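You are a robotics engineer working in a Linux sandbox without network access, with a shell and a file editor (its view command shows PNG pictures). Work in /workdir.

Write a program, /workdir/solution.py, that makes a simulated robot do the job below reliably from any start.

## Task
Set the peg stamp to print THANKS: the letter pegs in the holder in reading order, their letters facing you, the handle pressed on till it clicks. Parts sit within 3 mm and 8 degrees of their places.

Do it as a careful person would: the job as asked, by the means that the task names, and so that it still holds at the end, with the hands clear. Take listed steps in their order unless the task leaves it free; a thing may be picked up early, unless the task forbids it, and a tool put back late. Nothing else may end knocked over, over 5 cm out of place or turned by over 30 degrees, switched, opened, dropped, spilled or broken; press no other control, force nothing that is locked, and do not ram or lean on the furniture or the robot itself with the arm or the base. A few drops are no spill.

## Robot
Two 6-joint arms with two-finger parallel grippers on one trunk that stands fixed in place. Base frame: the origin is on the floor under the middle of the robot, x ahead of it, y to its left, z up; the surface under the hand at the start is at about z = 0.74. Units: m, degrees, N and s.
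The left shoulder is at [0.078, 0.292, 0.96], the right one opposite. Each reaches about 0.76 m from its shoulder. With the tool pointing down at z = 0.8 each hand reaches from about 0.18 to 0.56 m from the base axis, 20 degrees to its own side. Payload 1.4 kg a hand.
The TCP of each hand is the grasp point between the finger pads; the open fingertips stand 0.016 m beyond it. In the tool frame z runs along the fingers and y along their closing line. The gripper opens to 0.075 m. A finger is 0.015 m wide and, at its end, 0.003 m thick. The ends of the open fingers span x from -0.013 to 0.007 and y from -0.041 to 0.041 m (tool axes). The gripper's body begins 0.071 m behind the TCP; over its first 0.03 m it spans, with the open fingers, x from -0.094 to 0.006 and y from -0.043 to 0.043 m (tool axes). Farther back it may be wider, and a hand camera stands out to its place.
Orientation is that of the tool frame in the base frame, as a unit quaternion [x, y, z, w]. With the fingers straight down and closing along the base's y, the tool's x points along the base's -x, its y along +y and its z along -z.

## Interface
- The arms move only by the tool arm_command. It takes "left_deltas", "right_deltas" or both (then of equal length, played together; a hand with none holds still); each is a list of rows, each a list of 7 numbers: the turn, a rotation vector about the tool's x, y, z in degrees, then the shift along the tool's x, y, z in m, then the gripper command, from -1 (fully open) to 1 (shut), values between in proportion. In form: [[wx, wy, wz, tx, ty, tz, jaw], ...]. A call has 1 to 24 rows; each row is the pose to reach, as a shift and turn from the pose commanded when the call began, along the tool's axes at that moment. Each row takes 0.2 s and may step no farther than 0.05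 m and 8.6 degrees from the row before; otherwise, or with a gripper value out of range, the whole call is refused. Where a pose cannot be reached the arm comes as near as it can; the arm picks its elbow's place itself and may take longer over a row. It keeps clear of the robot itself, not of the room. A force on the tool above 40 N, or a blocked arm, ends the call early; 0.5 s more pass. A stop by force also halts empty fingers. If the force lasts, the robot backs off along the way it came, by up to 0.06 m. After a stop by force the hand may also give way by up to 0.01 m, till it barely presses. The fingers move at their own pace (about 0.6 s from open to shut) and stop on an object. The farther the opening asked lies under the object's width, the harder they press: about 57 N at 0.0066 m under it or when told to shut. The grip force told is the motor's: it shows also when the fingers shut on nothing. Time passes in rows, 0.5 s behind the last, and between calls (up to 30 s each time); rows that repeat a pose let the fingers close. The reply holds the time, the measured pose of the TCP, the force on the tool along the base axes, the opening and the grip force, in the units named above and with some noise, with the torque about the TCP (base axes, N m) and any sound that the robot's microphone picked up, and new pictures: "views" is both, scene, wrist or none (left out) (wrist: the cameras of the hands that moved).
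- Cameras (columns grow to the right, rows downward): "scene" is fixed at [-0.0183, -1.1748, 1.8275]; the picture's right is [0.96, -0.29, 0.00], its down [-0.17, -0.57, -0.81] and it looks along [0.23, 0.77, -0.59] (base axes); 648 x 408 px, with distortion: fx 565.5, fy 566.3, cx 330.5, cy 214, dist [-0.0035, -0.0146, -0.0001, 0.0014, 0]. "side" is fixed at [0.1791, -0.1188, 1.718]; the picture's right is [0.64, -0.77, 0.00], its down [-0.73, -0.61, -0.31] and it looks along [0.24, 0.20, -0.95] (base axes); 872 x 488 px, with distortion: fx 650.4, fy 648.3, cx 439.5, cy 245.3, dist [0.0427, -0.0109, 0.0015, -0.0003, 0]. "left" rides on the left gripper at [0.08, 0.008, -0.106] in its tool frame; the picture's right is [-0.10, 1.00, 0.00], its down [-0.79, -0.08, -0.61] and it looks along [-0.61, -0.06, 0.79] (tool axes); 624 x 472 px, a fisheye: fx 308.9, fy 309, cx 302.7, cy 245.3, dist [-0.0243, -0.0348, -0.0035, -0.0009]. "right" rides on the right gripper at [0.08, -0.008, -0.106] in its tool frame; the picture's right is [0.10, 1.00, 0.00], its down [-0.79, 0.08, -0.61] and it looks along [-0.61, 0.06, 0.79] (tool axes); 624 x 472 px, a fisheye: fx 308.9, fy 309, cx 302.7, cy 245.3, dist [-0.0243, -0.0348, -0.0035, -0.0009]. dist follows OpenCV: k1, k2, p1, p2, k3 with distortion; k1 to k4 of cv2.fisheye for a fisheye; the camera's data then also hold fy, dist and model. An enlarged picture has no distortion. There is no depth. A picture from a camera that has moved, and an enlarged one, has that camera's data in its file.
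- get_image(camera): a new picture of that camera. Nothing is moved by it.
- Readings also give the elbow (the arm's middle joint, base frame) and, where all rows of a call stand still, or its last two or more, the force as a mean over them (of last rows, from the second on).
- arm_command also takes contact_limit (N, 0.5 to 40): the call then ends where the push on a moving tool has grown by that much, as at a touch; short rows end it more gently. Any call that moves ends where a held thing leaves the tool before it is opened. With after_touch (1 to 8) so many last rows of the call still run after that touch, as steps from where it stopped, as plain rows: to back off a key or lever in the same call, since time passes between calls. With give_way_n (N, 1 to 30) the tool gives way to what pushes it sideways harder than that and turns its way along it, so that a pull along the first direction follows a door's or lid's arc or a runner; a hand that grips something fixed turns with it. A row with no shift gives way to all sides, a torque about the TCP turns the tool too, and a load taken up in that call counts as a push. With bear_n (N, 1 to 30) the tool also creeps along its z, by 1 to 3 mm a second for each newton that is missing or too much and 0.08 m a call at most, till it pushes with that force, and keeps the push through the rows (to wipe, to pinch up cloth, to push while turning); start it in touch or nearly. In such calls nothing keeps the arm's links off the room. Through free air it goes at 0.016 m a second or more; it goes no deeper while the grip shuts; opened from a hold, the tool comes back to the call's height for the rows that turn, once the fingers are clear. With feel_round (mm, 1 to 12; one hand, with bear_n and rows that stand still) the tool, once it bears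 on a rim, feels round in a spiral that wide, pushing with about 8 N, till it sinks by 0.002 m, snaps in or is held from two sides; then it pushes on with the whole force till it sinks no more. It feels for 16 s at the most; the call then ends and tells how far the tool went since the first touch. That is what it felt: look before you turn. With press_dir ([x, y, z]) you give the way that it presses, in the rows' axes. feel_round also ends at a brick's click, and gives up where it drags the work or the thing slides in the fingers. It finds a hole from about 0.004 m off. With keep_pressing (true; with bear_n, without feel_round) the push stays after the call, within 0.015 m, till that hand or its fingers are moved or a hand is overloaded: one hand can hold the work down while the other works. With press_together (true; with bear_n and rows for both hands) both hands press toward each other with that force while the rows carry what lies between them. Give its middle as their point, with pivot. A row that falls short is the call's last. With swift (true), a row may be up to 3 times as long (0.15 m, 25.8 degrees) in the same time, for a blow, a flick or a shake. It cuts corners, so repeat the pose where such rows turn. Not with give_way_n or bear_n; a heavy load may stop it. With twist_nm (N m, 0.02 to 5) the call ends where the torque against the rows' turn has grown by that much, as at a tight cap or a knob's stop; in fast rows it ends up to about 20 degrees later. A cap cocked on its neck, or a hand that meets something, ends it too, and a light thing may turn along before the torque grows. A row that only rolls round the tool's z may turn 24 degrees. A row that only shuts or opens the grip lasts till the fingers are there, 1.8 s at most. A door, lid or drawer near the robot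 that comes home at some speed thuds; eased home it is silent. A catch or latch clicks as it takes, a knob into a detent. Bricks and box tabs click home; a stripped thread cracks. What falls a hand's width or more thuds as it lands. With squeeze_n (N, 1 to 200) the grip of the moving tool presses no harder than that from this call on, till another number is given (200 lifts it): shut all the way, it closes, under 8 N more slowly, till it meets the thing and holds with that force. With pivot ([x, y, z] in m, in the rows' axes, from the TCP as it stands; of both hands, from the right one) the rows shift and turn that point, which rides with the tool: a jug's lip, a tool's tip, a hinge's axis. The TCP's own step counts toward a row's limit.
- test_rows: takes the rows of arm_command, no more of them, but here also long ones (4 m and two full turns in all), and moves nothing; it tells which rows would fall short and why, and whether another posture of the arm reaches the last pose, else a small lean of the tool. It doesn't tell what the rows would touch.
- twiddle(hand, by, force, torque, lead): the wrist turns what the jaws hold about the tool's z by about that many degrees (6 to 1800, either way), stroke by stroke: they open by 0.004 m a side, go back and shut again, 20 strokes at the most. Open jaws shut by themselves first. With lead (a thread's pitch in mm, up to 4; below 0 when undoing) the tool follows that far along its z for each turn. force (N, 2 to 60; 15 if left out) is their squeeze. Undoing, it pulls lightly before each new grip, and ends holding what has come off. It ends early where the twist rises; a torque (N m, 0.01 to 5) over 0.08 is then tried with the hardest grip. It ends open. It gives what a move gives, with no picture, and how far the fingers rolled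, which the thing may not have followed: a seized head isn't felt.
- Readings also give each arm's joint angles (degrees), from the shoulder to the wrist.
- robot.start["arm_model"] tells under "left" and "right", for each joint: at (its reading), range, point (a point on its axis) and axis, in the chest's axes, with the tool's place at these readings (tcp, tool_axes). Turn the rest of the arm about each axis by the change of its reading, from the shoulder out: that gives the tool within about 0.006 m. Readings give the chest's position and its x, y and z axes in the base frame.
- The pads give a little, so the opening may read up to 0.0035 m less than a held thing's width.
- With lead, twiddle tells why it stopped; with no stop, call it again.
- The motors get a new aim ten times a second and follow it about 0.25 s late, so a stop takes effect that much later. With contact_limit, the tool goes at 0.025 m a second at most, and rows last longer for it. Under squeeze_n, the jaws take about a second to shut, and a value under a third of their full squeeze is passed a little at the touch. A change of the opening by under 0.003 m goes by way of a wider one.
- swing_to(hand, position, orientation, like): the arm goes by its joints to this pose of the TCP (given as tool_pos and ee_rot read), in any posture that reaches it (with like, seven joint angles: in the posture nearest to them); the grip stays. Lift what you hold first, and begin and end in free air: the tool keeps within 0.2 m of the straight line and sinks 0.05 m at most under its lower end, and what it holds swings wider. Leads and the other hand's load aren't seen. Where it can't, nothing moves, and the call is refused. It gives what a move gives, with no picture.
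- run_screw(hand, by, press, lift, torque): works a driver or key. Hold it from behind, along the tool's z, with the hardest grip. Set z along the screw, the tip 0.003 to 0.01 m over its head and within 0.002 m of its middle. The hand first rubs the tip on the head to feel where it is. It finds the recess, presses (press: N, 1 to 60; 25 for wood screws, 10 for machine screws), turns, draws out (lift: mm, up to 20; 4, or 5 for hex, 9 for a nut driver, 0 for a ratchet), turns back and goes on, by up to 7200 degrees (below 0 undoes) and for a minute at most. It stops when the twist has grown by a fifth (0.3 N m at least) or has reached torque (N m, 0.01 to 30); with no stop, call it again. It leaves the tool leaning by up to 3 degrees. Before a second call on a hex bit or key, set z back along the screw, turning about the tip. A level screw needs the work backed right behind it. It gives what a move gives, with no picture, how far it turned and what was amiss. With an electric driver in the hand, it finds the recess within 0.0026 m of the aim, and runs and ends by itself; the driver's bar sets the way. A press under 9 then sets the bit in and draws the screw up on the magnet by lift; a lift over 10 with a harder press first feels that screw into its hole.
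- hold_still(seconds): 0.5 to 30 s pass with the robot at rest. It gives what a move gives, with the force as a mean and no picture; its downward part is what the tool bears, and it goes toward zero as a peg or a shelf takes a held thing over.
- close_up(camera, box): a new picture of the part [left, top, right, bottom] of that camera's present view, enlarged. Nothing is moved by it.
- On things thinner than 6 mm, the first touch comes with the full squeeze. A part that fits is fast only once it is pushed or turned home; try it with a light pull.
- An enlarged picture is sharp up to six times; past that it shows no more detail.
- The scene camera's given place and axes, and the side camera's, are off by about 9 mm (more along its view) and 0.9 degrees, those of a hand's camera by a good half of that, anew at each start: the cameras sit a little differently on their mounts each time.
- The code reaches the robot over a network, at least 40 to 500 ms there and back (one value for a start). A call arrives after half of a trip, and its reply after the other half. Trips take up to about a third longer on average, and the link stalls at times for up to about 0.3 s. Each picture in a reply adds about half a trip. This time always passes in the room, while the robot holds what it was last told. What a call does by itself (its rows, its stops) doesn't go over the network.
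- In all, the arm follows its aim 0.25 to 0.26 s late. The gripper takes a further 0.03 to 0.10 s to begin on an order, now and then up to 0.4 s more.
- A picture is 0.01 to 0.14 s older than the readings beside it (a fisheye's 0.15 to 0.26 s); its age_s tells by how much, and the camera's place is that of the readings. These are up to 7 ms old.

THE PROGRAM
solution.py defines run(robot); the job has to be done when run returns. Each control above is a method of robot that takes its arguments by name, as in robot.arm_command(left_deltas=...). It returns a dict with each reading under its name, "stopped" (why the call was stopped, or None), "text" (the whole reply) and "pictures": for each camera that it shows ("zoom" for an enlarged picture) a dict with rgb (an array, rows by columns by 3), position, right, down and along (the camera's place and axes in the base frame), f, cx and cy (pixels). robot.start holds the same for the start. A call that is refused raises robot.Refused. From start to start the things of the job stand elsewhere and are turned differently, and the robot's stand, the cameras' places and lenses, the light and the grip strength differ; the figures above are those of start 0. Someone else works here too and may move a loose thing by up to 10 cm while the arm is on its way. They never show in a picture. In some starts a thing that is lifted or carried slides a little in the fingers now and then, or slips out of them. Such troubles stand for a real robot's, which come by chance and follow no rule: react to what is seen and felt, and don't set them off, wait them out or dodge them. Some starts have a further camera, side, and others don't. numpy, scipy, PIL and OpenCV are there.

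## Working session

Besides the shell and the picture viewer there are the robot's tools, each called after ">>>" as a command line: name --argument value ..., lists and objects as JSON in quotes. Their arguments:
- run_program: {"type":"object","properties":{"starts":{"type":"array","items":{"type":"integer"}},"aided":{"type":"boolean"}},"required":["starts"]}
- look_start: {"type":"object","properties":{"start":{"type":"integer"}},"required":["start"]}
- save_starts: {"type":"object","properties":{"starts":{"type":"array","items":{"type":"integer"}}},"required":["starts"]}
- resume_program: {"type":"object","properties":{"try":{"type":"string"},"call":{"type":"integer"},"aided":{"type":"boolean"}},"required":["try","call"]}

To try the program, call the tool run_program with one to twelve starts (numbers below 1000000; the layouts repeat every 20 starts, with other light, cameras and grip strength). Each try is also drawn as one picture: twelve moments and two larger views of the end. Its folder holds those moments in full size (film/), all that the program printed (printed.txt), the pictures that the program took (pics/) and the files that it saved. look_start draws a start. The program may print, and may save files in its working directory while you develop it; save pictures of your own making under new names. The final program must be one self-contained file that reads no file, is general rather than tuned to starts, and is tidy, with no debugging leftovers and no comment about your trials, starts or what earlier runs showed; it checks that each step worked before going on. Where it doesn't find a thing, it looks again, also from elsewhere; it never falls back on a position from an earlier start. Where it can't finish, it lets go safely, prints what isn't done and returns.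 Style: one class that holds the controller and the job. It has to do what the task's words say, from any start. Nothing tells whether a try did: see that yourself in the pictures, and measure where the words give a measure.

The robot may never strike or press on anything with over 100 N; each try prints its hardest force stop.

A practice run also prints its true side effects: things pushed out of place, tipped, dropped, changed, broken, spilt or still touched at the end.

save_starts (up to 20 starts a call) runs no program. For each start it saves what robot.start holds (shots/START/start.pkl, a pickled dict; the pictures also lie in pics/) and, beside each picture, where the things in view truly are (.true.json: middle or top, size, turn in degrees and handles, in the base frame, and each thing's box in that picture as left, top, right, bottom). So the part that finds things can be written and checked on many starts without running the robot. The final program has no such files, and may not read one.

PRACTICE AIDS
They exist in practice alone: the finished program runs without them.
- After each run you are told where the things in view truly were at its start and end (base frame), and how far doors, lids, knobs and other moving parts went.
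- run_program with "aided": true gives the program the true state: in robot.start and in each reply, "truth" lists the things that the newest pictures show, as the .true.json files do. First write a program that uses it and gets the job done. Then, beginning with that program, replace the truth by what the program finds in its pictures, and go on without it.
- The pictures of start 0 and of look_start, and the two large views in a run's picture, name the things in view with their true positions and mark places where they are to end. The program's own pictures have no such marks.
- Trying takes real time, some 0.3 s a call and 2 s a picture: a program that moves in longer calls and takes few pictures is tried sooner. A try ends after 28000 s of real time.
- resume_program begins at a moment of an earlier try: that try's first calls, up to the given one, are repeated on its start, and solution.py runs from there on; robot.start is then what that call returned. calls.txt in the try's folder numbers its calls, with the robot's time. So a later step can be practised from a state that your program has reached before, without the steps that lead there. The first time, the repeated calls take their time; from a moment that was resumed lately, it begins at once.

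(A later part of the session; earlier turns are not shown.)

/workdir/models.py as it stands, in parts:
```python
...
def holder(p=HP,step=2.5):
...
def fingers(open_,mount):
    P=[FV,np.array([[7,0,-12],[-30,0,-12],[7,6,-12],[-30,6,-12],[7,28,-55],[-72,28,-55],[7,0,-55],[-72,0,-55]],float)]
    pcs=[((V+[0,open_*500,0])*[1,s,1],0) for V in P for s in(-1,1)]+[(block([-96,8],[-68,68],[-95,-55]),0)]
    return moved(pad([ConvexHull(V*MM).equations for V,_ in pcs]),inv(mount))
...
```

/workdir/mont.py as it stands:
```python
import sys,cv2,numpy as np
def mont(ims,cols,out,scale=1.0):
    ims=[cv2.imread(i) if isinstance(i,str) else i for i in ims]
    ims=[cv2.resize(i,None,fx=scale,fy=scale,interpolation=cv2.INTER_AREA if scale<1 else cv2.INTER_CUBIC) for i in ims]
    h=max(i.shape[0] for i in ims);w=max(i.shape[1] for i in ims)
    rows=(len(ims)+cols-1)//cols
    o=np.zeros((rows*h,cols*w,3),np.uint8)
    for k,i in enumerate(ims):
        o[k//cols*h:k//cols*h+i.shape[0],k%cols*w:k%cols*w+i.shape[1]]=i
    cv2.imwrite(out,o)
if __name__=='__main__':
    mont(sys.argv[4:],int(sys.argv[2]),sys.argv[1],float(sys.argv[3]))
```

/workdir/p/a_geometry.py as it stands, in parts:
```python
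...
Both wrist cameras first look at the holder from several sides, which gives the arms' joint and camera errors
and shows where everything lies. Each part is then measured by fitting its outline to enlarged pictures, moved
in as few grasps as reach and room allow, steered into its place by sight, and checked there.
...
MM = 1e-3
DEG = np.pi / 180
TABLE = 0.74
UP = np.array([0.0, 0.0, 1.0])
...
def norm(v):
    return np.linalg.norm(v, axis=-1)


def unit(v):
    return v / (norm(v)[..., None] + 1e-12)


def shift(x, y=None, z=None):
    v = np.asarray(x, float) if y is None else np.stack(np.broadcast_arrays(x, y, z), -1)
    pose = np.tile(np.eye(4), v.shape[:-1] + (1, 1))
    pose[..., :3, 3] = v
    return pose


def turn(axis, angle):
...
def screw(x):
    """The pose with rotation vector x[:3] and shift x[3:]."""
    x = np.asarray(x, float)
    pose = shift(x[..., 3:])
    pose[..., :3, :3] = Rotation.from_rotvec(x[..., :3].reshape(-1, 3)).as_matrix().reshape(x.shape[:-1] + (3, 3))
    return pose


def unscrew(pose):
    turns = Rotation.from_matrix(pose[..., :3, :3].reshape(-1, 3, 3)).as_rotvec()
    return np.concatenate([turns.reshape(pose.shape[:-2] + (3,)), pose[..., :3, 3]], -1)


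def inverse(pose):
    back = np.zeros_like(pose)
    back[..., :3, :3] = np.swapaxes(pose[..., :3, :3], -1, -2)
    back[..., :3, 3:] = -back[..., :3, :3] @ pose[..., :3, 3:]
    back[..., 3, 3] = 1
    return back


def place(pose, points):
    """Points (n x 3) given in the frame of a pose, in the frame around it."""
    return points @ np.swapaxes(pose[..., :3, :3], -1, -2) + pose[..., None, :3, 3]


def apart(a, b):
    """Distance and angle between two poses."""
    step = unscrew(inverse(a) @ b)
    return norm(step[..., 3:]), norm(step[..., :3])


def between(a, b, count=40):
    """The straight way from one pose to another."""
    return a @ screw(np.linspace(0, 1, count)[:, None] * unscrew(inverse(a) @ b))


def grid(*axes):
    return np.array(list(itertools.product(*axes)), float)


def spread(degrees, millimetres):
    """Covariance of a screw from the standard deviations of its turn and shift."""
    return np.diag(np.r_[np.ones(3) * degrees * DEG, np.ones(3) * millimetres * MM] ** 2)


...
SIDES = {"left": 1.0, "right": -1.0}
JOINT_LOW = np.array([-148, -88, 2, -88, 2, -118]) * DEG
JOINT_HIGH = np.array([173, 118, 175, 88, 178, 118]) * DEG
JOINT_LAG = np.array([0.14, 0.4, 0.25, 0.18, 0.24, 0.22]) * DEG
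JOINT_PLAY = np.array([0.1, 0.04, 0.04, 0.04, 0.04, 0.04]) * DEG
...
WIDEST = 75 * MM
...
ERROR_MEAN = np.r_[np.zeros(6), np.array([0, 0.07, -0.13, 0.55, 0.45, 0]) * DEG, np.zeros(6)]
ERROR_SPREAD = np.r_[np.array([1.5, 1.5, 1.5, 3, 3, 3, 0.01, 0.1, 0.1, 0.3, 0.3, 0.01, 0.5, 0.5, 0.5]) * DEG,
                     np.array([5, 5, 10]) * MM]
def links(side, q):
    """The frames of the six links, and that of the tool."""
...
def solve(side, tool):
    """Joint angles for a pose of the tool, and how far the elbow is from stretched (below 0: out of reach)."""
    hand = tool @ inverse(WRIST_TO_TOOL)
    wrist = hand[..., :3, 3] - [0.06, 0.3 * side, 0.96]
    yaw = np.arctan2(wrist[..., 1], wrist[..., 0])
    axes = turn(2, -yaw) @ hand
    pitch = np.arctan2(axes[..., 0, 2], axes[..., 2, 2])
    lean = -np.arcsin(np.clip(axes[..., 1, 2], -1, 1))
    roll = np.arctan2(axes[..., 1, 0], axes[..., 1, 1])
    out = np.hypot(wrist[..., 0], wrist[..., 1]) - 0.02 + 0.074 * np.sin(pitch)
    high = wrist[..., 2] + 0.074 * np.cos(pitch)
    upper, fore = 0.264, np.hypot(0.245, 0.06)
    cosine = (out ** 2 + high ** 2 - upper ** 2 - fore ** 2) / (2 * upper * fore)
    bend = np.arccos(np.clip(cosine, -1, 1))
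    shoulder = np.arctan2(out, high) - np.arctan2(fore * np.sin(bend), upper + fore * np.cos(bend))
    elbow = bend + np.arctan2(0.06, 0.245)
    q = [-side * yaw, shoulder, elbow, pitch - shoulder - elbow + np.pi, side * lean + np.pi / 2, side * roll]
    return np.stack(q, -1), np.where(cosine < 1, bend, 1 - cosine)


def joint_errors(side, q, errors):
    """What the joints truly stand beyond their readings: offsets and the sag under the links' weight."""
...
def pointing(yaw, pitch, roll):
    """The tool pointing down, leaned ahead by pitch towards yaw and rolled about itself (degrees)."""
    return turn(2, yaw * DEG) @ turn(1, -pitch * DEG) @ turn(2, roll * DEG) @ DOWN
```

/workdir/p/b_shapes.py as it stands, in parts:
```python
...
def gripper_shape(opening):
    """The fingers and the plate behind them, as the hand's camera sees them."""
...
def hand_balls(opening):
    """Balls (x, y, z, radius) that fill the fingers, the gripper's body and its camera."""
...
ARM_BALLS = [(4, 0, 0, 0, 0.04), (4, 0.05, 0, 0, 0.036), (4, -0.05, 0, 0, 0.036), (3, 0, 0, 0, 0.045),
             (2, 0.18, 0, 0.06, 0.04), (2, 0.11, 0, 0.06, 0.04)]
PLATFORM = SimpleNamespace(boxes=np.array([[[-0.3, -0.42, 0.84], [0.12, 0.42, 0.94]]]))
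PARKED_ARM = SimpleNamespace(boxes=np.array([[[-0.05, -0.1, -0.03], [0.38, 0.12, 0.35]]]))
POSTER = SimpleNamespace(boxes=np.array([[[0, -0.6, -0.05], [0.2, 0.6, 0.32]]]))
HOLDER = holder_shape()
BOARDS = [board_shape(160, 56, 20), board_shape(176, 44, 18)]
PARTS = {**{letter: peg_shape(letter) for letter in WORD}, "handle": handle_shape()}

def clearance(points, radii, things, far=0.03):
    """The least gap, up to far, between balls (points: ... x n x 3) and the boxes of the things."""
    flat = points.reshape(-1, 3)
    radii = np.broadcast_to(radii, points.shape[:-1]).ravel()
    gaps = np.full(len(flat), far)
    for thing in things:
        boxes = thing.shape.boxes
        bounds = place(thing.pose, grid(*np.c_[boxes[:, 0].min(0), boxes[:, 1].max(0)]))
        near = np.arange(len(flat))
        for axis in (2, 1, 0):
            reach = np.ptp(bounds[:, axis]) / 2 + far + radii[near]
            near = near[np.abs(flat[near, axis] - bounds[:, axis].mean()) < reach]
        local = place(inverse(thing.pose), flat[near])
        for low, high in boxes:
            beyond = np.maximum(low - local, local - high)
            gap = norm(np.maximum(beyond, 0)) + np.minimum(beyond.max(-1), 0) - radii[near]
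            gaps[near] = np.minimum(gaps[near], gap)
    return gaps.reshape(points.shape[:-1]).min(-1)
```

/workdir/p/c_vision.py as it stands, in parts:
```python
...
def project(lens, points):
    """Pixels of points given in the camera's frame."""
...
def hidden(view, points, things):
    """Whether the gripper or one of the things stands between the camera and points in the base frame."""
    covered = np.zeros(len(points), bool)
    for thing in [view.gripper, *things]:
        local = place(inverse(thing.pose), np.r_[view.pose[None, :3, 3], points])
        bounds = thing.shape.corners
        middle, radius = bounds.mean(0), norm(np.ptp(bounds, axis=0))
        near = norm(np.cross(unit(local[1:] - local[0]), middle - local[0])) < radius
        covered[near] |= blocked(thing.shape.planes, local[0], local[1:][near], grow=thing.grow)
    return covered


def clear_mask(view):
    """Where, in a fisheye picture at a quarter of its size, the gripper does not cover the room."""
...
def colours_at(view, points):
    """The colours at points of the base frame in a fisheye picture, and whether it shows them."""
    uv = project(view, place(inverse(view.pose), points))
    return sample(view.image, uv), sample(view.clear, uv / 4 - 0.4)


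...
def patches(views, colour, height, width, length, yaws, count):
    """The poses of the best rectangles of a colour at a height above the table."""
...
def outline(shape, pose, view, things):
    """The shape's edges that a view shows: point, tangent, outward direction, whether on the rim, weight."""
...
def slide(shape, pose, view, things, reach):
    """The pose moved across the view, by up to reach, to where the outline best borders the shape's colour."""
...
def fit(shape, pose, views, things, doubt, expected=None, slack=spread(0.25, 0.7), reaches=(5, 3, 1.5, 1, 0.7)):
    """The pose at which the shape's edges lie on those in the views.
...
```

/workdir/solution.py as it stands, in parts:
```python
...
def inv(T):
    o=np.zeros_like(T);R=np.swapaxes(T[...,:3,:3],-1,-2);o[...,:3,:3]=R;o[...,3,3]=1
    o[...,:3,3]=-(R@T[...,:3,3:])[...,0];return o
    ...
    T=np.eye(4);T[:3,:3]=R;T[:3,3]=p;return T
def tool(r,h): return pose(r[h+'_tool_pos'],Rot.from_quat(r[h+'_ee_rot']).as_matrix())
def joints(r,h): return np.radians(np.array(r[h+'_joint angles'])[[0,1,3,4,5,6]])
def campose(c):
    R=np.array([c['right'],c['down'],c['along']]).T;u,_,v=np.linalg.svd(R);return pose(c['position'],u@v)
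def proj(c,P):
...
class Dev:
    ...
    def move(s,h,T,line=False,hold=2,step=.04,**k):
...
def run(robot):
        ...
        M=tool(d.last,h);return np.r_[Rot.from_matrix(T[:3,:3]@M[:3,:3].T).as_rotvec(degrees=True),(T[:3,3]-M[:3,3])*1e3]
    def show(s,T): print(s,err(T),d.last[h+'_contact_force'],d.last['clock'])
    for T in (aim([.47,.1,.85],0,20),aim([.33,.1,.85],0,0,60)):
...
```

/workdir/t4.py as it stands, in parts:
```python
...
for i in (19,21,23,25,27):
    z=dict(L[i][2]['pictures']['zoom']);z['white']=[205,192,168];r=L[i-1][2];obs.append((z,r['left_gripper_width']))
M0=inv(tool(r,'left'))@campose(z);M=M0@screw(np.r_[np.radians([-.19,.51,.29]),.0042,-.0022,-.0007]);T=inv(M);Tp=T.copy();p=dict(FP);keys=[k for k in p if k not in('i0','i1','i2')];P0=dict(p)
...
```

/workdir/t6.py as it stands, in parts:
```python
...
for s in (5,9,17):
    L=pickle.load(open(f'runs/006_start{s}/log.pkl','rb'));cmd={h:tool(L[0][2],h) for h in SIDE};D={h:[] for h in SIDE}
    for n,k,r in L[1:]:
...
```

```bash
cd /workdir; python - <<'E'
import re
s=open('p/a_geometry.py').read()
s=s.replace('''    """Joint angles for a pose of the tool, and how far the elbow is from stretched (below 0: out of reach)."""''','''    """Joint angles for a pose of the tool; out of reach, the elbow comes out stretched and beyond its limit."""''')
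s=s.replace("    return np.stack(q, -1), np.where(cosine < 1, bend, 1 - cosine)","    return np.stack(q, -1)")
s=s.replace("JOINT_LOW = np.array([-148, -88, 2, -88, 2, -118]) * DEG","JOINT_LOW = np.array([-148, -88, 24, -88, 2, -118]) * DEG")
open('p/a_geometry.py','w').write(s)
s=open('p/b_shapes.py').read()
s=s.replace('''PARKED_ARM = SimpleNamespace(boxes=np.array([[[-0.05, -0.1, -0.03], [0.38, 0.12, 0.35]]]))
POSTER = SimpleNamespace(boxes=np.array([[[0, -0.6, -0.05], [0.2, 0.6, 0.32]]]))
''','').replace('''PLATFORM = SimpleNamespace(boxes=np.array([[[-0.3, -0.42, 0.84], [0.12, 0.42, 0.94]]]))
''','')
s=s.replace('''def clearance(''','''def keep_out(pose, *boxes):
    """A thing that is only kept clear of, from the lowest and highest corners of its boxes."""
    return SimpleNamespace(pose=pose, shape=SimpleNamespace(boxes=np.array(boxes, float)))


def clearance(''')
open('p/b_shapes.py','w').write(s)
s=open('p/c_vision.py').read()
s=s.replace("for thing in [view.gripper, *things]:","for thing in [*view.screens, *things]:").replace("grow=thing.grow","grow=1.5 * MM")
open('p/c_vision.py','w').write(s)
E
cat > p/d_robot.py <<'E'
# ---------------------------------------------------------------- the controller and the job

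class Trouble(Exception):
    """A step did not work; the job looks again and tries it anew."""


class StampSetter:
    """Drives both arms, keeps track of what lies where, and sets the stamp."""

    def __init__(self, robot):
        self.robot = robot
        self.arms = [self.make_arm(name) for name in SIDES]
        self.random = np.random.default_rng(0)
        self.holder = SimpleNamespace(shape=HOLDER, pose=None)
        self.boards = []
        self.parts = {name: SimpleNamespace(name=name, shape=shape, pose=None) for name, shape in PARTS.items()}
        self.room = [keep_out(shift(0, 0, TABLE), [[0, -1, -0.1], [1.2, 1, 0]]),
                     keep_out(np.eye(4), [[-0.3, -0.42, 0.84], [0.12, 0.42, 0.94]])]
        self.unseen = keep_out(shift(0, 0, TABLE), [[0, -1, 0], [1.2, 1, 0.11]])
        self.poster = keep_out(shift(0.5, 0, TABLE), [[0, -1, 0], [1, 1, 0.3]])
        self.heard = ""

    def make_arm(self, name):
        side, picture = SIDES[name], self.robot.get_image(camera=name)["pictures"][name]
        tool = self.tool_reading(self.robot.start, name)
        q = solve(side, tool)
        return SimpleNamespace(
            name=name, side=side, q=q, aim=q, play=np.zeros(6), errors=ERROR_MEAN, jaw=WIDEST, held=None,
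            opening=self.robot.start[name + "_gripper_width"], mount=inverse(tool) @ self.camera_reading(picture),
            lens=self.lens_of(picture), white=None, sightings=[], finger_sightings=[])

    # ------------------------------------------------------------ readings

    @staticmethod
    def tool_reading(reply, name):
        pose = shift(reply[name + "_tool_pos"])
        pose[:3, :3] = Rotation.from_quat(reply[name + "_ee_rot"]).as_matrix()
        return pose

    @staticmethod
    def camera_reading(picture):
        pose = shift(picture["position"])
        pose[:3, :3] = Rotation.from_matrix(np.c_[picture["right"], picture["down"], picture["along"]]).as_matrix()
        return pose

    @staticmethod
    def lens_of(picture):
        return SimpleNamespace(f=picture["f"], fy=picture.get("fy", picture["f"]), cx=picture["cx"], cy=picture["cy"],
                               dist=picture.get("dist"), size=np.array(picture["rgb"].shape[1::-1]))

    @staticmethod
    def note(arm, tool):
        """Takes a reading of the tool; each joint's play trails its last move."""
        q = solve(arm.side, tool)
        arm.play, arm.q = np.clip(arm.play + q - arm.q, -JOINT_PLAY, JOINT_PLAY), q

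    @staticmethod
    def frames(arm, q, errors=None):
        """The true frames of the links and the tool at these joint readings."""
        return links(arm.side, q + joint_errors(arm.side, q, arm.errors if errors is None else errors))

    def tool(self, arm):
        return self.frames(arm, arm.q - arm.play)[-1]

    def camera(self, arm, q, errors=None):
        errors = arm.errors if errors is None else errors
        return self.frames(arm, q, errors)[-1] @ arm.mount @ screw(errors[12:])

    @staticmethod
    def joints_for(arm, tool):
        """The joint readings at which the tool truly has this pose, and their least margin to a limit."""
        true = solve(arm.side, tool)
        q = true - joint_errors(arm.side, true, arm.errors)
        return q, np.minimum(q - JOINT_LOW, JOINT_HIGH - q).min(-1)

    # ------------------------------------------------------------ room to move

    def things(self, but=None):
        """All that has been found and is not in a hand."""
        held = [arm.held for arm in self.arms]
        return [thing for thing in [self.holder, *self.boards, *self.parts.values()]
                if thing.pose is not None and not any(thing is other for other in [but, *held])]

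    def balls(self, arm, q, opening):
        """Middles and radii of the balls that fill the hand and the forearm at these joint readings."""
        frames, hand = self.frames(arm, q), hand_balls(opening)
        middles = [place(frames[link], np.array([ball[:3]])) for link, *ball in ARM_BALLS]
        return np.concatenate([place(frames[-1], hand[:, :3]), *middles], -2), np.r_[hand[:, 3], [b[4] for b in ARM_BALLS]]

    def obstacles(self, arm, but=None):
        other = self.arms[arm is self.arms[0]]
        middles, radii = self.balls(other, other.q, WIDEST)
        cubes = [[middle - radius, middle + radius] for middle, radius in zip(middles, radii + 0.025) if radius > 0.05]
        hand = keep_out(self.tool(other), [[-0.11, -0.085, -0.11], [0.03, 0.085, 0.03]])
        fixed = [*self.room, self.poster, keep_out(np.eye(4), *cubes), hand]
        return self.things(but) + fixed + ([self.unseen] if self.unseen else [])

    def gap(self, arm, q):
        """The clearance of the arm, and of what it holds, at these joint readings."""
        obstacles = self.obstacles(arm)
        gap = clearance(*self.balls(arm, q, arm.opening), obstacles)
        if arm.held:
            load = place(self.frames(arm, q)[-1] @ arm.held.in_hand, arm.held.shape.skin)
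            gap = np.minimum(gap, clearance(load, 0, obstacles))
        return gap

    # ------------------------------------------------------------ moving

    def send(self, arm, aims, **options):
        """Commands the joint readings row by row."""
        for first in range(0, len(aims), 20):
            batch = aims[first:first + 20]
            steps = unscrew(inverse(links(arm.side, arm.aim)[-1]) @ links(arm.side, batch)[-1])
            rows = np.c_[steps[:, :3] / DEG, steps[:, 3:], np.full(len(steps), 1 - 2 * arm.jaw / WIDEST)]
            reply = self.robot.arm_command(**{arm.name + "_deltas": rows.tolist()}, **options)
            self.note(arm, self.tool_reading(reply, arm.name))
            self.heard += reply["text"]
            arm.opening, arm.force = reply[arm.name + "_gripper_width"], np.array(reply[arm.name + "_contact_force"])
            arm.aim = arm.q if reply["stopped"] else batch[-1]
            if reply["stopped"]:
                return False
        return True

    def follow(self, arm, path, pace=35 * MM, rest=2, **options):
        """Moves through joint readings, at a pace per row, leading each joint by what its friction holds back."""
        tools = links(arm.side, path)[-1]
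        way, angle = apart(tools[:-1], tools[1:])
        effort = np.r_[0, np.cumsum(np.maximum(way / pace, angle / min(7 * DEG, 6 * pace)) + 1e-9)]
        marks = np.linspace(0, effort[-1], int(effort[-1]) + 2)
        path = np.stack([np.interp(marks, effort, column) for column in path.T], 1)
        lead = np.clip(arm.aim - arm.q, -2.5 * JOINT_LAG, 2.5 * JOINT_LAG)
        low, high, aims = np.minimum(lead, -JOINT_LAG), np.maximum(lead, JOINT_LAG), []
        for before, q in zip(path, path[1:]):
            lead = np.clip(lead + 8 * (q - before), low, high)
            aims.append(q + lead)
        return self.send(arm, np.array(aims + aims[-1:] * rest), **options)

    def glide(self, arm, tool, pace=10 * MM, **options):
        """Moves the tool in a straight line; tells whether it went unhindered."""
        path, margin = self.joints_for(arm, between(self.tool(arm), tool))
        if margin[-1] < -4 * DEG:
            raise Trouble("a pose is out of reach")
        path += np.linspace(1, 0, len(path))[:, None] * (arm.q - path[0])
        return self.follow(arm, path, pace, **options)

    def settle(self, arm, tool, within):
        """Corrects the tool's pose until it is that near the wanted one."""
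        for _ in range(5):
            way, angle = apart(self.tool(arm), tool)
            if way < within and angle < 1.2 * DEG:
                break
            self.glide(arm, tool, rest=3)

    def route(self, arm, goal):
        """Joint readings to pass on the way to the goal, clear of everything; None if there is no such way."""
        ends = np.array([arm.q, goal])
        margins = np.minimum(self.gap(arm, ends) - 2 * MM, 15 * MM)
        tools = self.frames(arm, ends)[-1]
        routes = [ends]
        for rise, back in ((0.03, 0), (0.06, 0), (0.1, 0.02), (0.14, 0.06)):
            tops, margin = self.joints_for(arm, shift(-back, 0, rise) @ tools)
            routes += [np.r_[ends[:1], tops[pick], ends[1:]] for pick in ([0], [1], [0, 1]) if margin[pick].min() > 0]
        hubs = shift(grid([0.28, 0.36], arm.side * np.array([0.1, 0.3]), [0.95, 1.02])) @ pointing(0, 15, 0)
        for hub, way in itertools.product(self.joints_for(arm, hubs)[0], routes[:7]):
            hub[5] = ends[:, 5].mean()
            routes.append(np.insert(way, (len(way) + 1) // 2, hub, 0))
        for way in routes:
            path = np.concatenate([np.linspace(a, b, 3 + int(np.abs(b - a).max() / (2.5 * DEG)))
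                                   for a, b in zip(way, way[1:])])
            travelled = np.abs(path[:, None] - ends).max(-1)
            if (self.gap(arm, path) > np.minimum((margins + 0.05 * travelled).min(-1), 15 * MM)).all():
                return way
        return None

    def travel(self, arm, goal, rest=3):
        """Brings the joints to these readings, after the other arm has made room."""
        other = self.arms[arm is self.arms[0]]
        if np.abs(goal - self.parking(arm)).max() > DEG:
            self.park(other)
        way = self.route(arm, goal)
        if way is None:
            raise Trouble("no free way")
        for number, (a, b) in enumerate(zip(way, way[1:]), 2):
            pace = 25 * MM if arm.held else 35 * MM
            arrived = self.follow(arm, np.linspace(a, b, 60), pace, rest * (number == len(way)))
            if not arrived or np.abs(arm.q - b).max() > 6 * DEG:
                arm.aim = arm.q
                raise Trouble("the arm was stopped on its way")

    @staticmethod
    def parking(arm):
        return solve(arm.side, shift(0.25, 0.44 * arm.side, 0.99) @ pointing(25 * arm.side, 0, 0))

    def park(self, arm):
        if np.abs(arm.q - self.parking(arm)).max() > 3 * DEG:
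            self.travel(arm, self.parking(arm), rest=0)

    def set_jaw(self, arm, opening):
        if abs(opening - arm.jaw) > MM:
            arm.jaw = opening
            self.send(arm, np.array([arm.aim] * 2))

    # ------------------------------------------------------------ looking

    def look(self, arm, points=None):
        """A view from the hand's camera, enlarged on these points if there are any."""
        if points is None:
            picture = self.robot.get_image(camera=arm.name)["pictures"][arm.name]
        else:
            uv = project(arm.lens, place(inverse(self.camera(arm, arm.q)), points))
            half = np.clip(np.ptp(uv, axis=0) / 2, 40, arm.lens.size / 2)
            middle = np.clip((uv.min(0) + uv.max(0)) / 2, half, arm.lens.size - half)
            box = np.r_[middle - half, middle + half].round().astype(int).tolist()
            picture = self.robot.close_up(camera=arm.name, box=box)["pictures"]["zoom"]
        self.note(arm, self.camera_reading(picture) @ inverse(arm.mount))
        view = self.lens_of(picture)
        view.arm, view.q = arm, arm.q - arm.play
        view.image = cv2.GaussianBlur(picture["rgb"].astype(np.float32), (0, 0), 0.65) + 6
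        view.screens = [SimpleNamespace(shape=gripper_shape(arm.opening), pose=None)]
        self.locate(view)
        if points is None:
            view.clear = clear_mask(view)
        if arm.white is None:
            rgb, shown = colours_at(view, grid(np.arange(0.3, 0.55, 0.01), np.arange(-0.15, 0.25, 0.01), [TABLE]))
            rgb = rgb[shown > 0.9]
            arm.white = np.median(rgb[rgb.sum(1) >= np.median(rgb.sum(1))], 0)
        view.image /= arm.white
        return view

    def locate(self, view):
        """Gives a view the camera's true pose by the newest calibration."""
        view.pose = self.camera(view.arm, view.q)
        view.screens[0].pose = self.frames(view.arm, view.q)[-1]

    @staticmethod
    def around(thing, margin, pose=None):
        """Corners of a box around a thing."""
        corners = thing.shape.corners
        box = grid(*np.c_[corners.min(0) - margin, corners.max(0) + margin])
        return place(thing.pose if pose is None else pose, box)

    def viewpoints(self, arm, target, distances):
        """Joint readings, with room around, at which the camera sees a point from above and beside the fingers."""
        heading = np.arctan2(target[1] - 0.3 * arm.side, target[0] - 0.06) / DEG
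        choices = grid(heading + np.arange(-60, 61, 30), [0, 15, 30, 45], np.arange(-150, 181, 30), distances)
        sight = unit(np.array([-0.3, 0, 1]))
        tools = shift(target) @ pointing(*choices.T[:3]) @ shift(-arm.mount[:3, 3] - choices[:, 3:] * sight)
        q, margin = self.joints_for(arm, tools)
        q = q[(margin > 4 * DEG) & (tools[:, 2, :3] @ sight < -0.55)]
        return q[self.gap(arm, q) > 22 * MM]

    # ------------------------------------------------------------ calibrating

    def calibrate(self):
        """Fits the arms' errors and the holder's pose to all that the cameras have seen of it and the fingers."""
        def holder_at(x):
            return shift(x[0], x[1], TABLE) @ turn(2, x[2])

        def misses(x):
            rows = [[x[2] / (8 * DEG)]]
            for arm, errors in zip(self.arms, x[3:].reshape(2, -1)):
                rows.append((errors - ERROR_MEAN) / ERROR_SPREAD)
                if arm.sightings:
                    q, seen, weight = map(np.array, zip(*arm.sightings))
                    miss = unscrew(inverse(self.camera(arm, q, errors) @ seen) @ holder_at(x))
                    rows.append((weight @ miss[..., None]).ravel())
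                if arm.finger_sightings:
                    seen, weight = map(np.array, zip(*arm.finger_sightings))
                    rows.append((weight @ unscrew(inverse(arm.mount @ screw(errors[12:]) @ seen))[..., None]).ravel())
            return np.concatenate(rows)

        start = np.r_[unscrew(self.holder.pose)[[3, 4, 2]], self.arms[0].errors, self.arms[1].errors]
        scale = np.r_[0.01, 0.01, DEG, ERROR_SPREAD, ERROR_SPREAD]
        x = least_squares(misses, start, loss="soft_l1", x_scale=scale, ftol=1e-4, max_nfev=25).x
        self.holder.pose = holder_at(x)
        self.arms[0].errors, self.arms[1].errors = x[3:].reshape(2, -1)

    @staticmethod
    def weight_of(covariance):
        return np.linalg.inv(np.linalg.cholesky(covariance))

    def sight_fingers(self, view):
        """Notes where the fingers stand in a fisheye picture."""
        arm = view.arm
        alone = SimpleNamespace(**{**vars(view), "screens": []})
        gripper = view.screens[0]
        found = fit(gripper.shape, gripper.pose, [alone], [], spread(0.7, 10), slack=spread(0.01, 0.01),
                    reaches=(10, 7, 4, 2.5, 2, 2))
        if found.score > 0.5:
            arm.finger_sightings.append((inverse(view.pose) @ found.pose, self.weight_of(found.doubt + spread(1.5, 0.3))))

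    def sight_holder(self, view, pose, doubt, reaches=(3, 2, 1.5, 1, 0.7)):
        """Fits the holder in a close view and notes the result for the calibration; None if it does not fit."""
        things = self.things(but=self.holder) + [part for part in [view.arm.held] if part]
        found = fit(HOLDER, pose, [view], things, doubt, slack=spread(0.01, 0.01), reaches=reaches)
        if found.score < 0.55:
            return None
        view.arm.sightings.append((view.q, inverse(view.pose) @ found.pose, self.weight_of(found.doubt + spread(0.25, 0.6))))
        return found.pose

    def search_holder(self, view):
        """The holder's pose as a fisheye picture alone shows it, or None."""
        fits = []
        for pose in patches([view], "holder", 18 * MM, 36 * MM, 168 * MM, np.arange(-28, 29, 4) * DEG, 3):
            pose = slide(HOLDER, shift(0, 0, -18 * MM) @ pose, view, [], 12 * MM)
            fits.append(fit(HOLDER, pose, [view], [], spread(4, 15), reaches=(10, 8, 5, 3, 2, 1.5, 1)))
        best = max(fits, key=lambda found: found.score * found.coloured, default=None)
        return best.pose if best and best.score > 0.45 and best.coloured > 0.15 else None

    def survey_step(self, arm, q):
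        """Looks from there at the table, the fingers and the holder, and calibrates."""
        self.travel(arm, q)
        view = self.look(arm)
        if len(arm.sightings) < 3:
            pose, doubt = self.search_holder(view), spread(3, 8)
        else:
            pose, doubt = slide(HOLDER, self.holder.pose, view, [], 12 * MM), spread(1.5, 5)
            pose = fit(HOLDER, pose, [view], [], doubt).pose
        self.sight_fingers(view)
        if pose is not None:
            pose = self.sight_holder(self.look(arm, self.around(self.holder, 6 * MM, pose)), pose, doubt)
        if pose is not None and self.holder.pose is None:
            self.holder.pose = pose
        if self.holder.pose is not None:
            self.calibrate()
        return view

    def survey(self):
        """Finds the holder and calibrates each arm on it; gives the fisheye views taken on the way."""
        views = []
        for arm in self.arms:
            self.set_jaw(arm, WIDEST)
            for x, y, pitch in ((0.3, 0.08, 5), (0.34, 0, 15), (0.3, 0.18, 10), (0.26, 0.03, 0), (0.35, 0.12, 25)):
                if not arm.sightings:
                    overview = shift(x, y * arm.side, 0.93) @ pointing(0, pitch, 0)
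                    views.append(self.survey_step(arm, self.joints_for(arm, overview)[0]))
            if not arm.sightings:
                raise Trouble("the holder is not to be seen")
            self.poster = self.poster_at(self.holder.pose @ shift(0.14, 0, 0), 20 * DEG)
            visited = [arm.q]
            while len(arm.sightings) < 8 and len(visited) < 13:
                choices = self.viewpoints(arm, self.holder.pose[:3, 3] + 0.015 * UP, [0.26, 0.32])
                novelty = norm((choices[:, None] - visited) * [2, 1, 1, 1.5, 2, 0.7]).min(1)
                visited.append(choices[np.argmax(novelty)])
                views.append(self.survey_step(arm, visited[-1]))
        for view in views:
            self.locate(view)
        return views

    @staticmethod
    def poster_at(foot, lean):
        """The leaflet that stands behind the work, from the middle of its lower edge and its lean backwards."""
        return keep_out(foot @ turn(1, lean), [[0, -0.7, -0.05], [0.2, 0.7, 0.32]])

E
cat > dev.py <<'E'

# ---------------- dev harness
import pickle, time, sys, traceback
np.set_printoptions(precision=2,suppress=True,linewidth=200)
class Recorder:
    def __init__(s,robot):
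        s.robot=robot;s.start=robot.start;s.Refused=robot.Refused;s.log=[('start',{},s.strip(robot.start))];s.truth={};s.take(robot.start)
    def take(s,r):
        s.newest=r.get('truth') or getattr(s,'newest',[])
        s.clock=r.get('clock',getattr(s,'clock',0))
    def strip(s,r): return {**r,'pictures':{k:{a:b for a,b in v.items() if a!='rgb'} for k,v in r.get('pictures',{}).items()}}
    def __getattr__(s,n):
        def f(**k):
            r=getattr(s.robot,n)(**k);s.log.append((n,k,s.strip(r)));s.take(r)
            if r.get('stopped'): print('STOP',len(s.log)-1,r['stopped'])
            return r
        return f
    def save(s): pickle.dump(s.log,open('log.pkl','wb'))
E
cat > e4.py <<'E'
def run(robot):
    r=Recorder(robot);j=StampSetter(r);t=time.process_time()
    try:
        views=j.survey()
        print(j.holder.pose[:3,3],[len(a.sightings) for a in j.arms],len(views),time.process_time()-t)
        truth={}
        for n,k,rep in r.log:
            for th in rep.get('truth') or []:
                if th['name'] in('letter peg','stamp handle'): truth[tuple(np.round(th['centre'],2))]=th
        extra=[]
        for c,th in sorted(truth.items(),key=lambda a:a[0][1]):
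            c=np.array(th['centre']);arm=j.arms[int(c[1]<j.holder.pose[1,3])];first=None
            for k in range(2):
                Q=j.viewpoints(arm,c,[.2,.25,.3]);C=j.camera(arm,Q);d=unit(C[:,:3,3]-c)
                cost=norm(Q-arm.q)*.3+np.abs(d[:,2]-.8)*3+norm(C[:,:3,3]-c)*5+(0 if first is None else 5*np.maximum(0,.6-norm(d-first)))
                i=cost.argmin();first=d[i];j.travel(arm,Q[i]);h=.03 if 'peg' in th['name'] else .08
                v=j.look(arm,c+grid(*[[-h,h]]*3));extra.append((len(r.log)-1,th,arm.name,v.q,v.pose,v.screens[0].pose))
        pickle.dump(extra,open('extra.pkl','wb'))
    finally: r.save()
E
cat p/a_*.py p/b_*.py p/c_*.py p/d_*.py dev.py e4.py > solution.py; python -c "
import time;t=time.time()
exec(open('solution.py').read());print(time.time()-t,len(hand_balls(.03)));t=time.time();gripper_shape(.03);print(time.time()-t)"
```

```text
0.9246714115142822 109
0.07358169555664062
```

>>> run_program --starts '[6]' --aided true

```text
start 6: the program ran to its end; ended at 209 s after 101 calls; force stops 0; side effects: none; picture: runs/009_start6/film.png
truly, at the start (base frame, m): letter peg middle [0.308, 0.117, 0.761], turned -124.0 degrees; letter peg middle [0.21, 0.194, 0.761], turned -8.0 degrees; letter peg middle [0.425, 0.177, 0.761], turned 97.0 degrees; letter peg middle [0.304, 0.028, 0.761], turned 142.0 degrees; letter peg middle [0.527, -0.123, 0.761], turned -80.0 degrees; letter peg middle [0.301, -0.015, 0.761], turned -44.0 degrees; stamp handle middle [0.44, 0.066, 0.765], turned -119.0 degrees; letter rack middle [0.375, 0.25, 0.75], turned -90.0 degrees; peg holder middle [0.375, 0.065, 0.758], turned -90.0 degrees; letter rack middle [0.375, -0.12, 0.75], turned -90.0 degrees; handle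 rest middle [0.475, 0.065, 0.749], turned -90.0 degrees; pink postal box right inner wall middle [0.323, 0.468, 0.741], turned to 0.0 degrees (shut 90.0, open 0.0); leaflet middle [0.672, 0.073, 0.873], turned -90.0 degrees; pink postal box right wall top middle [0.323, 0.494, 0.741], turned to 0.0 degrees (shut 90.0, open 0.0); pink postal box right outer wall middle [0.323, 0.52, 0.741], turned to 0.0 degrees (shut 90.0, open 0.0); pink postal box right back ear middle [0.399, 0.524, 0.741], turned to 0.0 degrees (shut 90.0, open 0.0)
truly, at the end (base frame, m): letter peg middle [0.308, 0.117, 0.761], turned -124.0 degrees; letter peg middle [0.21, 0.194, 0.761], turned -8.0 degrees; letter peg middle [0.425, 0.177, 0.761], turned 97.0 degrees; letter peg middle [0.304, 0.028, 0.761], turned 142.0 degrees; letter peg middle [0.527, -0.123, 0.761], turned -80.0 degrees; letter peg middle [0.301, -0.015, 0.761], turned -44.0 degrees; stamp handle middle [0.44, 0.066, 0.765], turned -119.0 degrees; letter rack middle [0.375, 0.25, 0.75], turned -90.0 degrees; peg holder middle [0.375, 0.065, 0.758], turned -90.0 degrees; handle rest middle [0.475, 0.065, 0.749], turned -90.0 degrees; dispenser rod middle [0.472, -0.391, 0.766], turned -57.0 degrees; pink postal box right inner wall middle [0.323, 0.468, 0.741], turned to 0.0 degrees (shut 90.0, open 0.0); rod rest middle [0.5, -0.395, 0.753], turned -90.0 degrees; rod knob middle [0.526, -0.436, 0.764], turned 87.0 degrees; pink postal box right wall top middle [0.323, 0.494, 0.741], turned to 0.0 degrees (shut 90.0, open 0.0); letter rack middle [0.375, -0.12, 0.75], turned -90.0 degrees
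truly, parts that move: pink postal box right inner wall turns from 90 (shut) to 0 (open) degrees: 0 at the start, 0 to 0 on the way, 0 at the end; pink postal box right wall top turns from 90 (shut) to 0 (open) degrees: 0 at the start, 0 to 0 on the way, 0 at the end; pink postal box right outer wall turns from 90 (shut) to 0 (open) degrees: 0 at the start, 0 to 0 on the way, 0 at the end; pink postal box right back ear turns from 90 (shut) to 0 (open) degrees: 0 at the start, 0 to 0 on the way, 0 at the end; pink postal box right front ear turns from 90 (shut) to 0 (open) degrees: -0 at the start, -0 to -0 on the way, -0 at the end; pink postal box front wall turns from 90 (shut) to 0 (open) degrees: 0 at the start, 0 to 0 on the way, 0 at the end
[0.37 0.07 0.74] [8, 8] 19 36.049265659
```

```bash
cd /workdir; cat > rp.py <<'E'
import glob,os,pickle,json,time,sys
SRC=''.join(open(f).read() for f in sorted(glob.glob('/workdir/p/[a-z]_*.py')))
open('/workdir/v/_src.py','w').write(SRC)
exec(compile(SRC,'/workdir/v/_src.py','exec'))
from mont import mont
np.set_printoptions(precision=2,suppress=True,linewidth=200)
class Done(BaseException): pass
class Replay:
    class Refused(Exception): pass
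    def __init__(s,d,check=True):
        s.d=d;s.log=pickle.load(open(d+'/log.pkl','rb'));s.i=0;s.check=check
        s.files={};fs=sorted(glob.glob(d+'/pics/*.png'),key=lambda f:int(os.path.basename(f).split('_')[0]));fs=[f for f in fs if not os.path.basename(f).startswith('000')]
        for i,(n,k,r) in enumerate(s.log[1:],1):
            for cam in r.get('pictures',{}): s.files[i]=fs.pop(0) if fs else None
        s.start=s.log[0][2]
    def reply(s,i):
        r=dict(s.log[i][2]);r['pictures']={c:{**p,'rgb':cv2.imread(s.files[i])[...,::-1].copy()} for c,p in r['pictures'].items()};return r
    def __getattr__(s,n):
        def f(**k):
            s.i+=1
            if s.i>=len(s.log): raise Done('end of log')
            if s.log[s.i][0]!=n: raise Done(f'diverged at {s.i}: {n} vs {s.log[s.i][0]}')
            return s.reply(s.i)
        return f
def view_of(j,R,i,arm,q,opening=WIDEST):
    """Rebuild the view of call i."""
    class One:
        def get_image(s,**k): return R.reply(i)
        close_up=get_image
    keep=j.robot;j.robot=One();arm.opening=opening;zoom=R.log[i][0]=='close_up'
    v=j.look(arm,np.array([[.4,0,.75]]) if zoom else None);j.robot=keep
    if q is not None: v.q=q;j.locate(v)
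    v.call=i
    return v
def show(v,things=(),k=1,cols=((255,0,255),(0,255,0),(0,255,255)),occ=()):
    im=np.clip(v.image[...,::-1]*215,0,255).astype(np.uint8).copy()
    if k!=1: im=cv2.resize(im,None,fx=k,fy=k,interpolation=cv2.INTER_CUBIC)
    for n,(shape,pose) in enumerate(things):
        P=outline(shape,pose,v,list(occ))[0]
        for u in project(v,place(inverse(v.pose)@pose,P)):
            cv2.circle(im,tuple((((u+.5)*k-.5)*16).astype(int)),10,cols[n%len(cols)],-1,cv2.LINE_AA,4)
    return im
def truths(R,upto=None):
    out={}
    for n,k,r in R.log[:upto]:
        for t in r.get('truth') or []:
            if 'size' in t: out[t['name'],tuple(np.round(t['centre'],2))]=t
    return list(out.values())
E
cat > t7.py <<'E'
exec(open('rp.py').read())
R=Replay(sys.argv[1]);j=StampSetter(R)
t=time.time();views=j.survey();print(time.time()-t,j.holder.pose[:3,3]*1e3,unscrew(j.holder.pose)[2]/DEG)
for a in j.arms:
    print(a.errors[:15]/DEG,a.errors[15:]/MM,a.white,len(a.finger_sightings))
    q,seen,w=map(np.array,zip(*a.sightings));m=unscrew(inverse(j.camera(a,q)@seen)@j.holder.pose);print(np.c_[m[:,:3]/DEG,m[:,3:]/MM])
    seen,w=map(np.array,zip(*a.finger_sightings));m=unscrew(inverse(a.mount@screw(a.errors[12:])@seen));print(np.c_[m[:,:3]/DEG,m[:,3:]/MM])
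mont([show(v,[(HOLDER,j.holder.pose)])*(.5+.5*cv2.resize(v.clear,(624,472)))[...,None] for v in views],5,'v/a.png',.55)
E
python t7.py runs/009_start6
```

```text
32.43168330192566 [366.08  72.41 740.  ] 0.9039843273694885
[-0.69 -0.23  0.55  2.6   0.45 -4.22 -0.    0.03 -0.11  0.7   0.42 -0.   -0.15 -0.09  0.01] [ 4.8  -4.92  1.5 ] [176.16 161.62 141.94] 11
[[ 0.12  0.2   0.03  0.18 -0.53  0.06]
 [ 0.27 -0.59  0.16 -0.19 -0.03  0.16]
 [-2.88 -3.44 -0.37 -0.36  4.11  2.29]
 [ 0.06 -0.32  0.14  0.46  0.25 -0.38]
 [ 0.42 -0.27  0.09 -0.55 -0.71 -0.05]
 [ 0.52  0.22  0.29  0.14  4.96  0.21]
 [ 0.21  0.11 -0.02  0.84 -0.75 -0.09]
 [ 0.13  0.16 -0.   -0.13 -0.19 -0.1 ]]
[[ 0.18  0.26 -0.25  0.08 -0.04  0.1 ]
 [ 0.12  0.28 -0.3   0.12 -0.04 -0.15]
 [ 0.04  0.22 -0.26  0.33 -0.03 -0.29]
 [ 0.21  0.14 -0.11  0.04  0.04 -0.14]
 [ 0.29  0.13 -0.13  0.01  0.   -0.07]
 [ 0.19  0.37 -0.15  0.05  0.05  0.11]
 [ 0.1   0.12  0.01  0.03  0.15 -0.4 ]
 [ 0.21  0.12 -0.09  0.05  0.03  0.01]
 [ 0.24  0.13 -0.12  0.07  0.    0.01]
 [ 0.29  0.21 -0.12  0.04  0.03  0.02]
 [ 0.24  0.18 -0.15  0.04  0.01  0.1 ]]
[ 0.53 -0.02  0.37  1.06 -1.04  1.93 -0.    0.02 -0.12  0.71  0.66 -0.   -0.16 -0.14  0.04] [3.34 9.18 2.24] [205.63 184.7  162.89] 8
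[[-0.14  0.43 -0.01  0.39  0.3   0.68]
 [ 0.15 -0.37 -0.2   0.39  0.06 -0.82]
 [-0.65 -0.25  0.02 -0.05 -0.21  0.77]
 [ 0.25 -0.21 -0.05 -0.35 -0.03 -0.75]
 [-0.31  0.41 -0.09 -0.04  0.31 -0.1 ]
 [-0.43 -0.3  -0.02 -0.38  1.35  0.31]
 [ 0.24 -0.    0.17  0.11 -0.25 -0.2 ]
 [ 0.02  0.86 -0.01 -0.04 -0.99 -0.11]]
[[-0.03  0.41 -0.19  0.17  0.01 -0.05]
 [-0.08  0.33 -0.19  0.11  0.02 -0.2 ]
 [ 0.05  0.25 -0.18  0.18  0.04 -0.06]
 [ 0.01  0.41 -0.14  0.14  0.01 -0.27]
 [-0.05  0.35 -0.15  0.11  0.02  0.08]
 [ 0.09  0.13 -0.21  0.12  0.06  0.01]
 [ 0.02  0.33 -0.14  0.09  0.   -0.03]
 [ 0.02  0.31 -0.1   0.12  0.04  0.04]]
```

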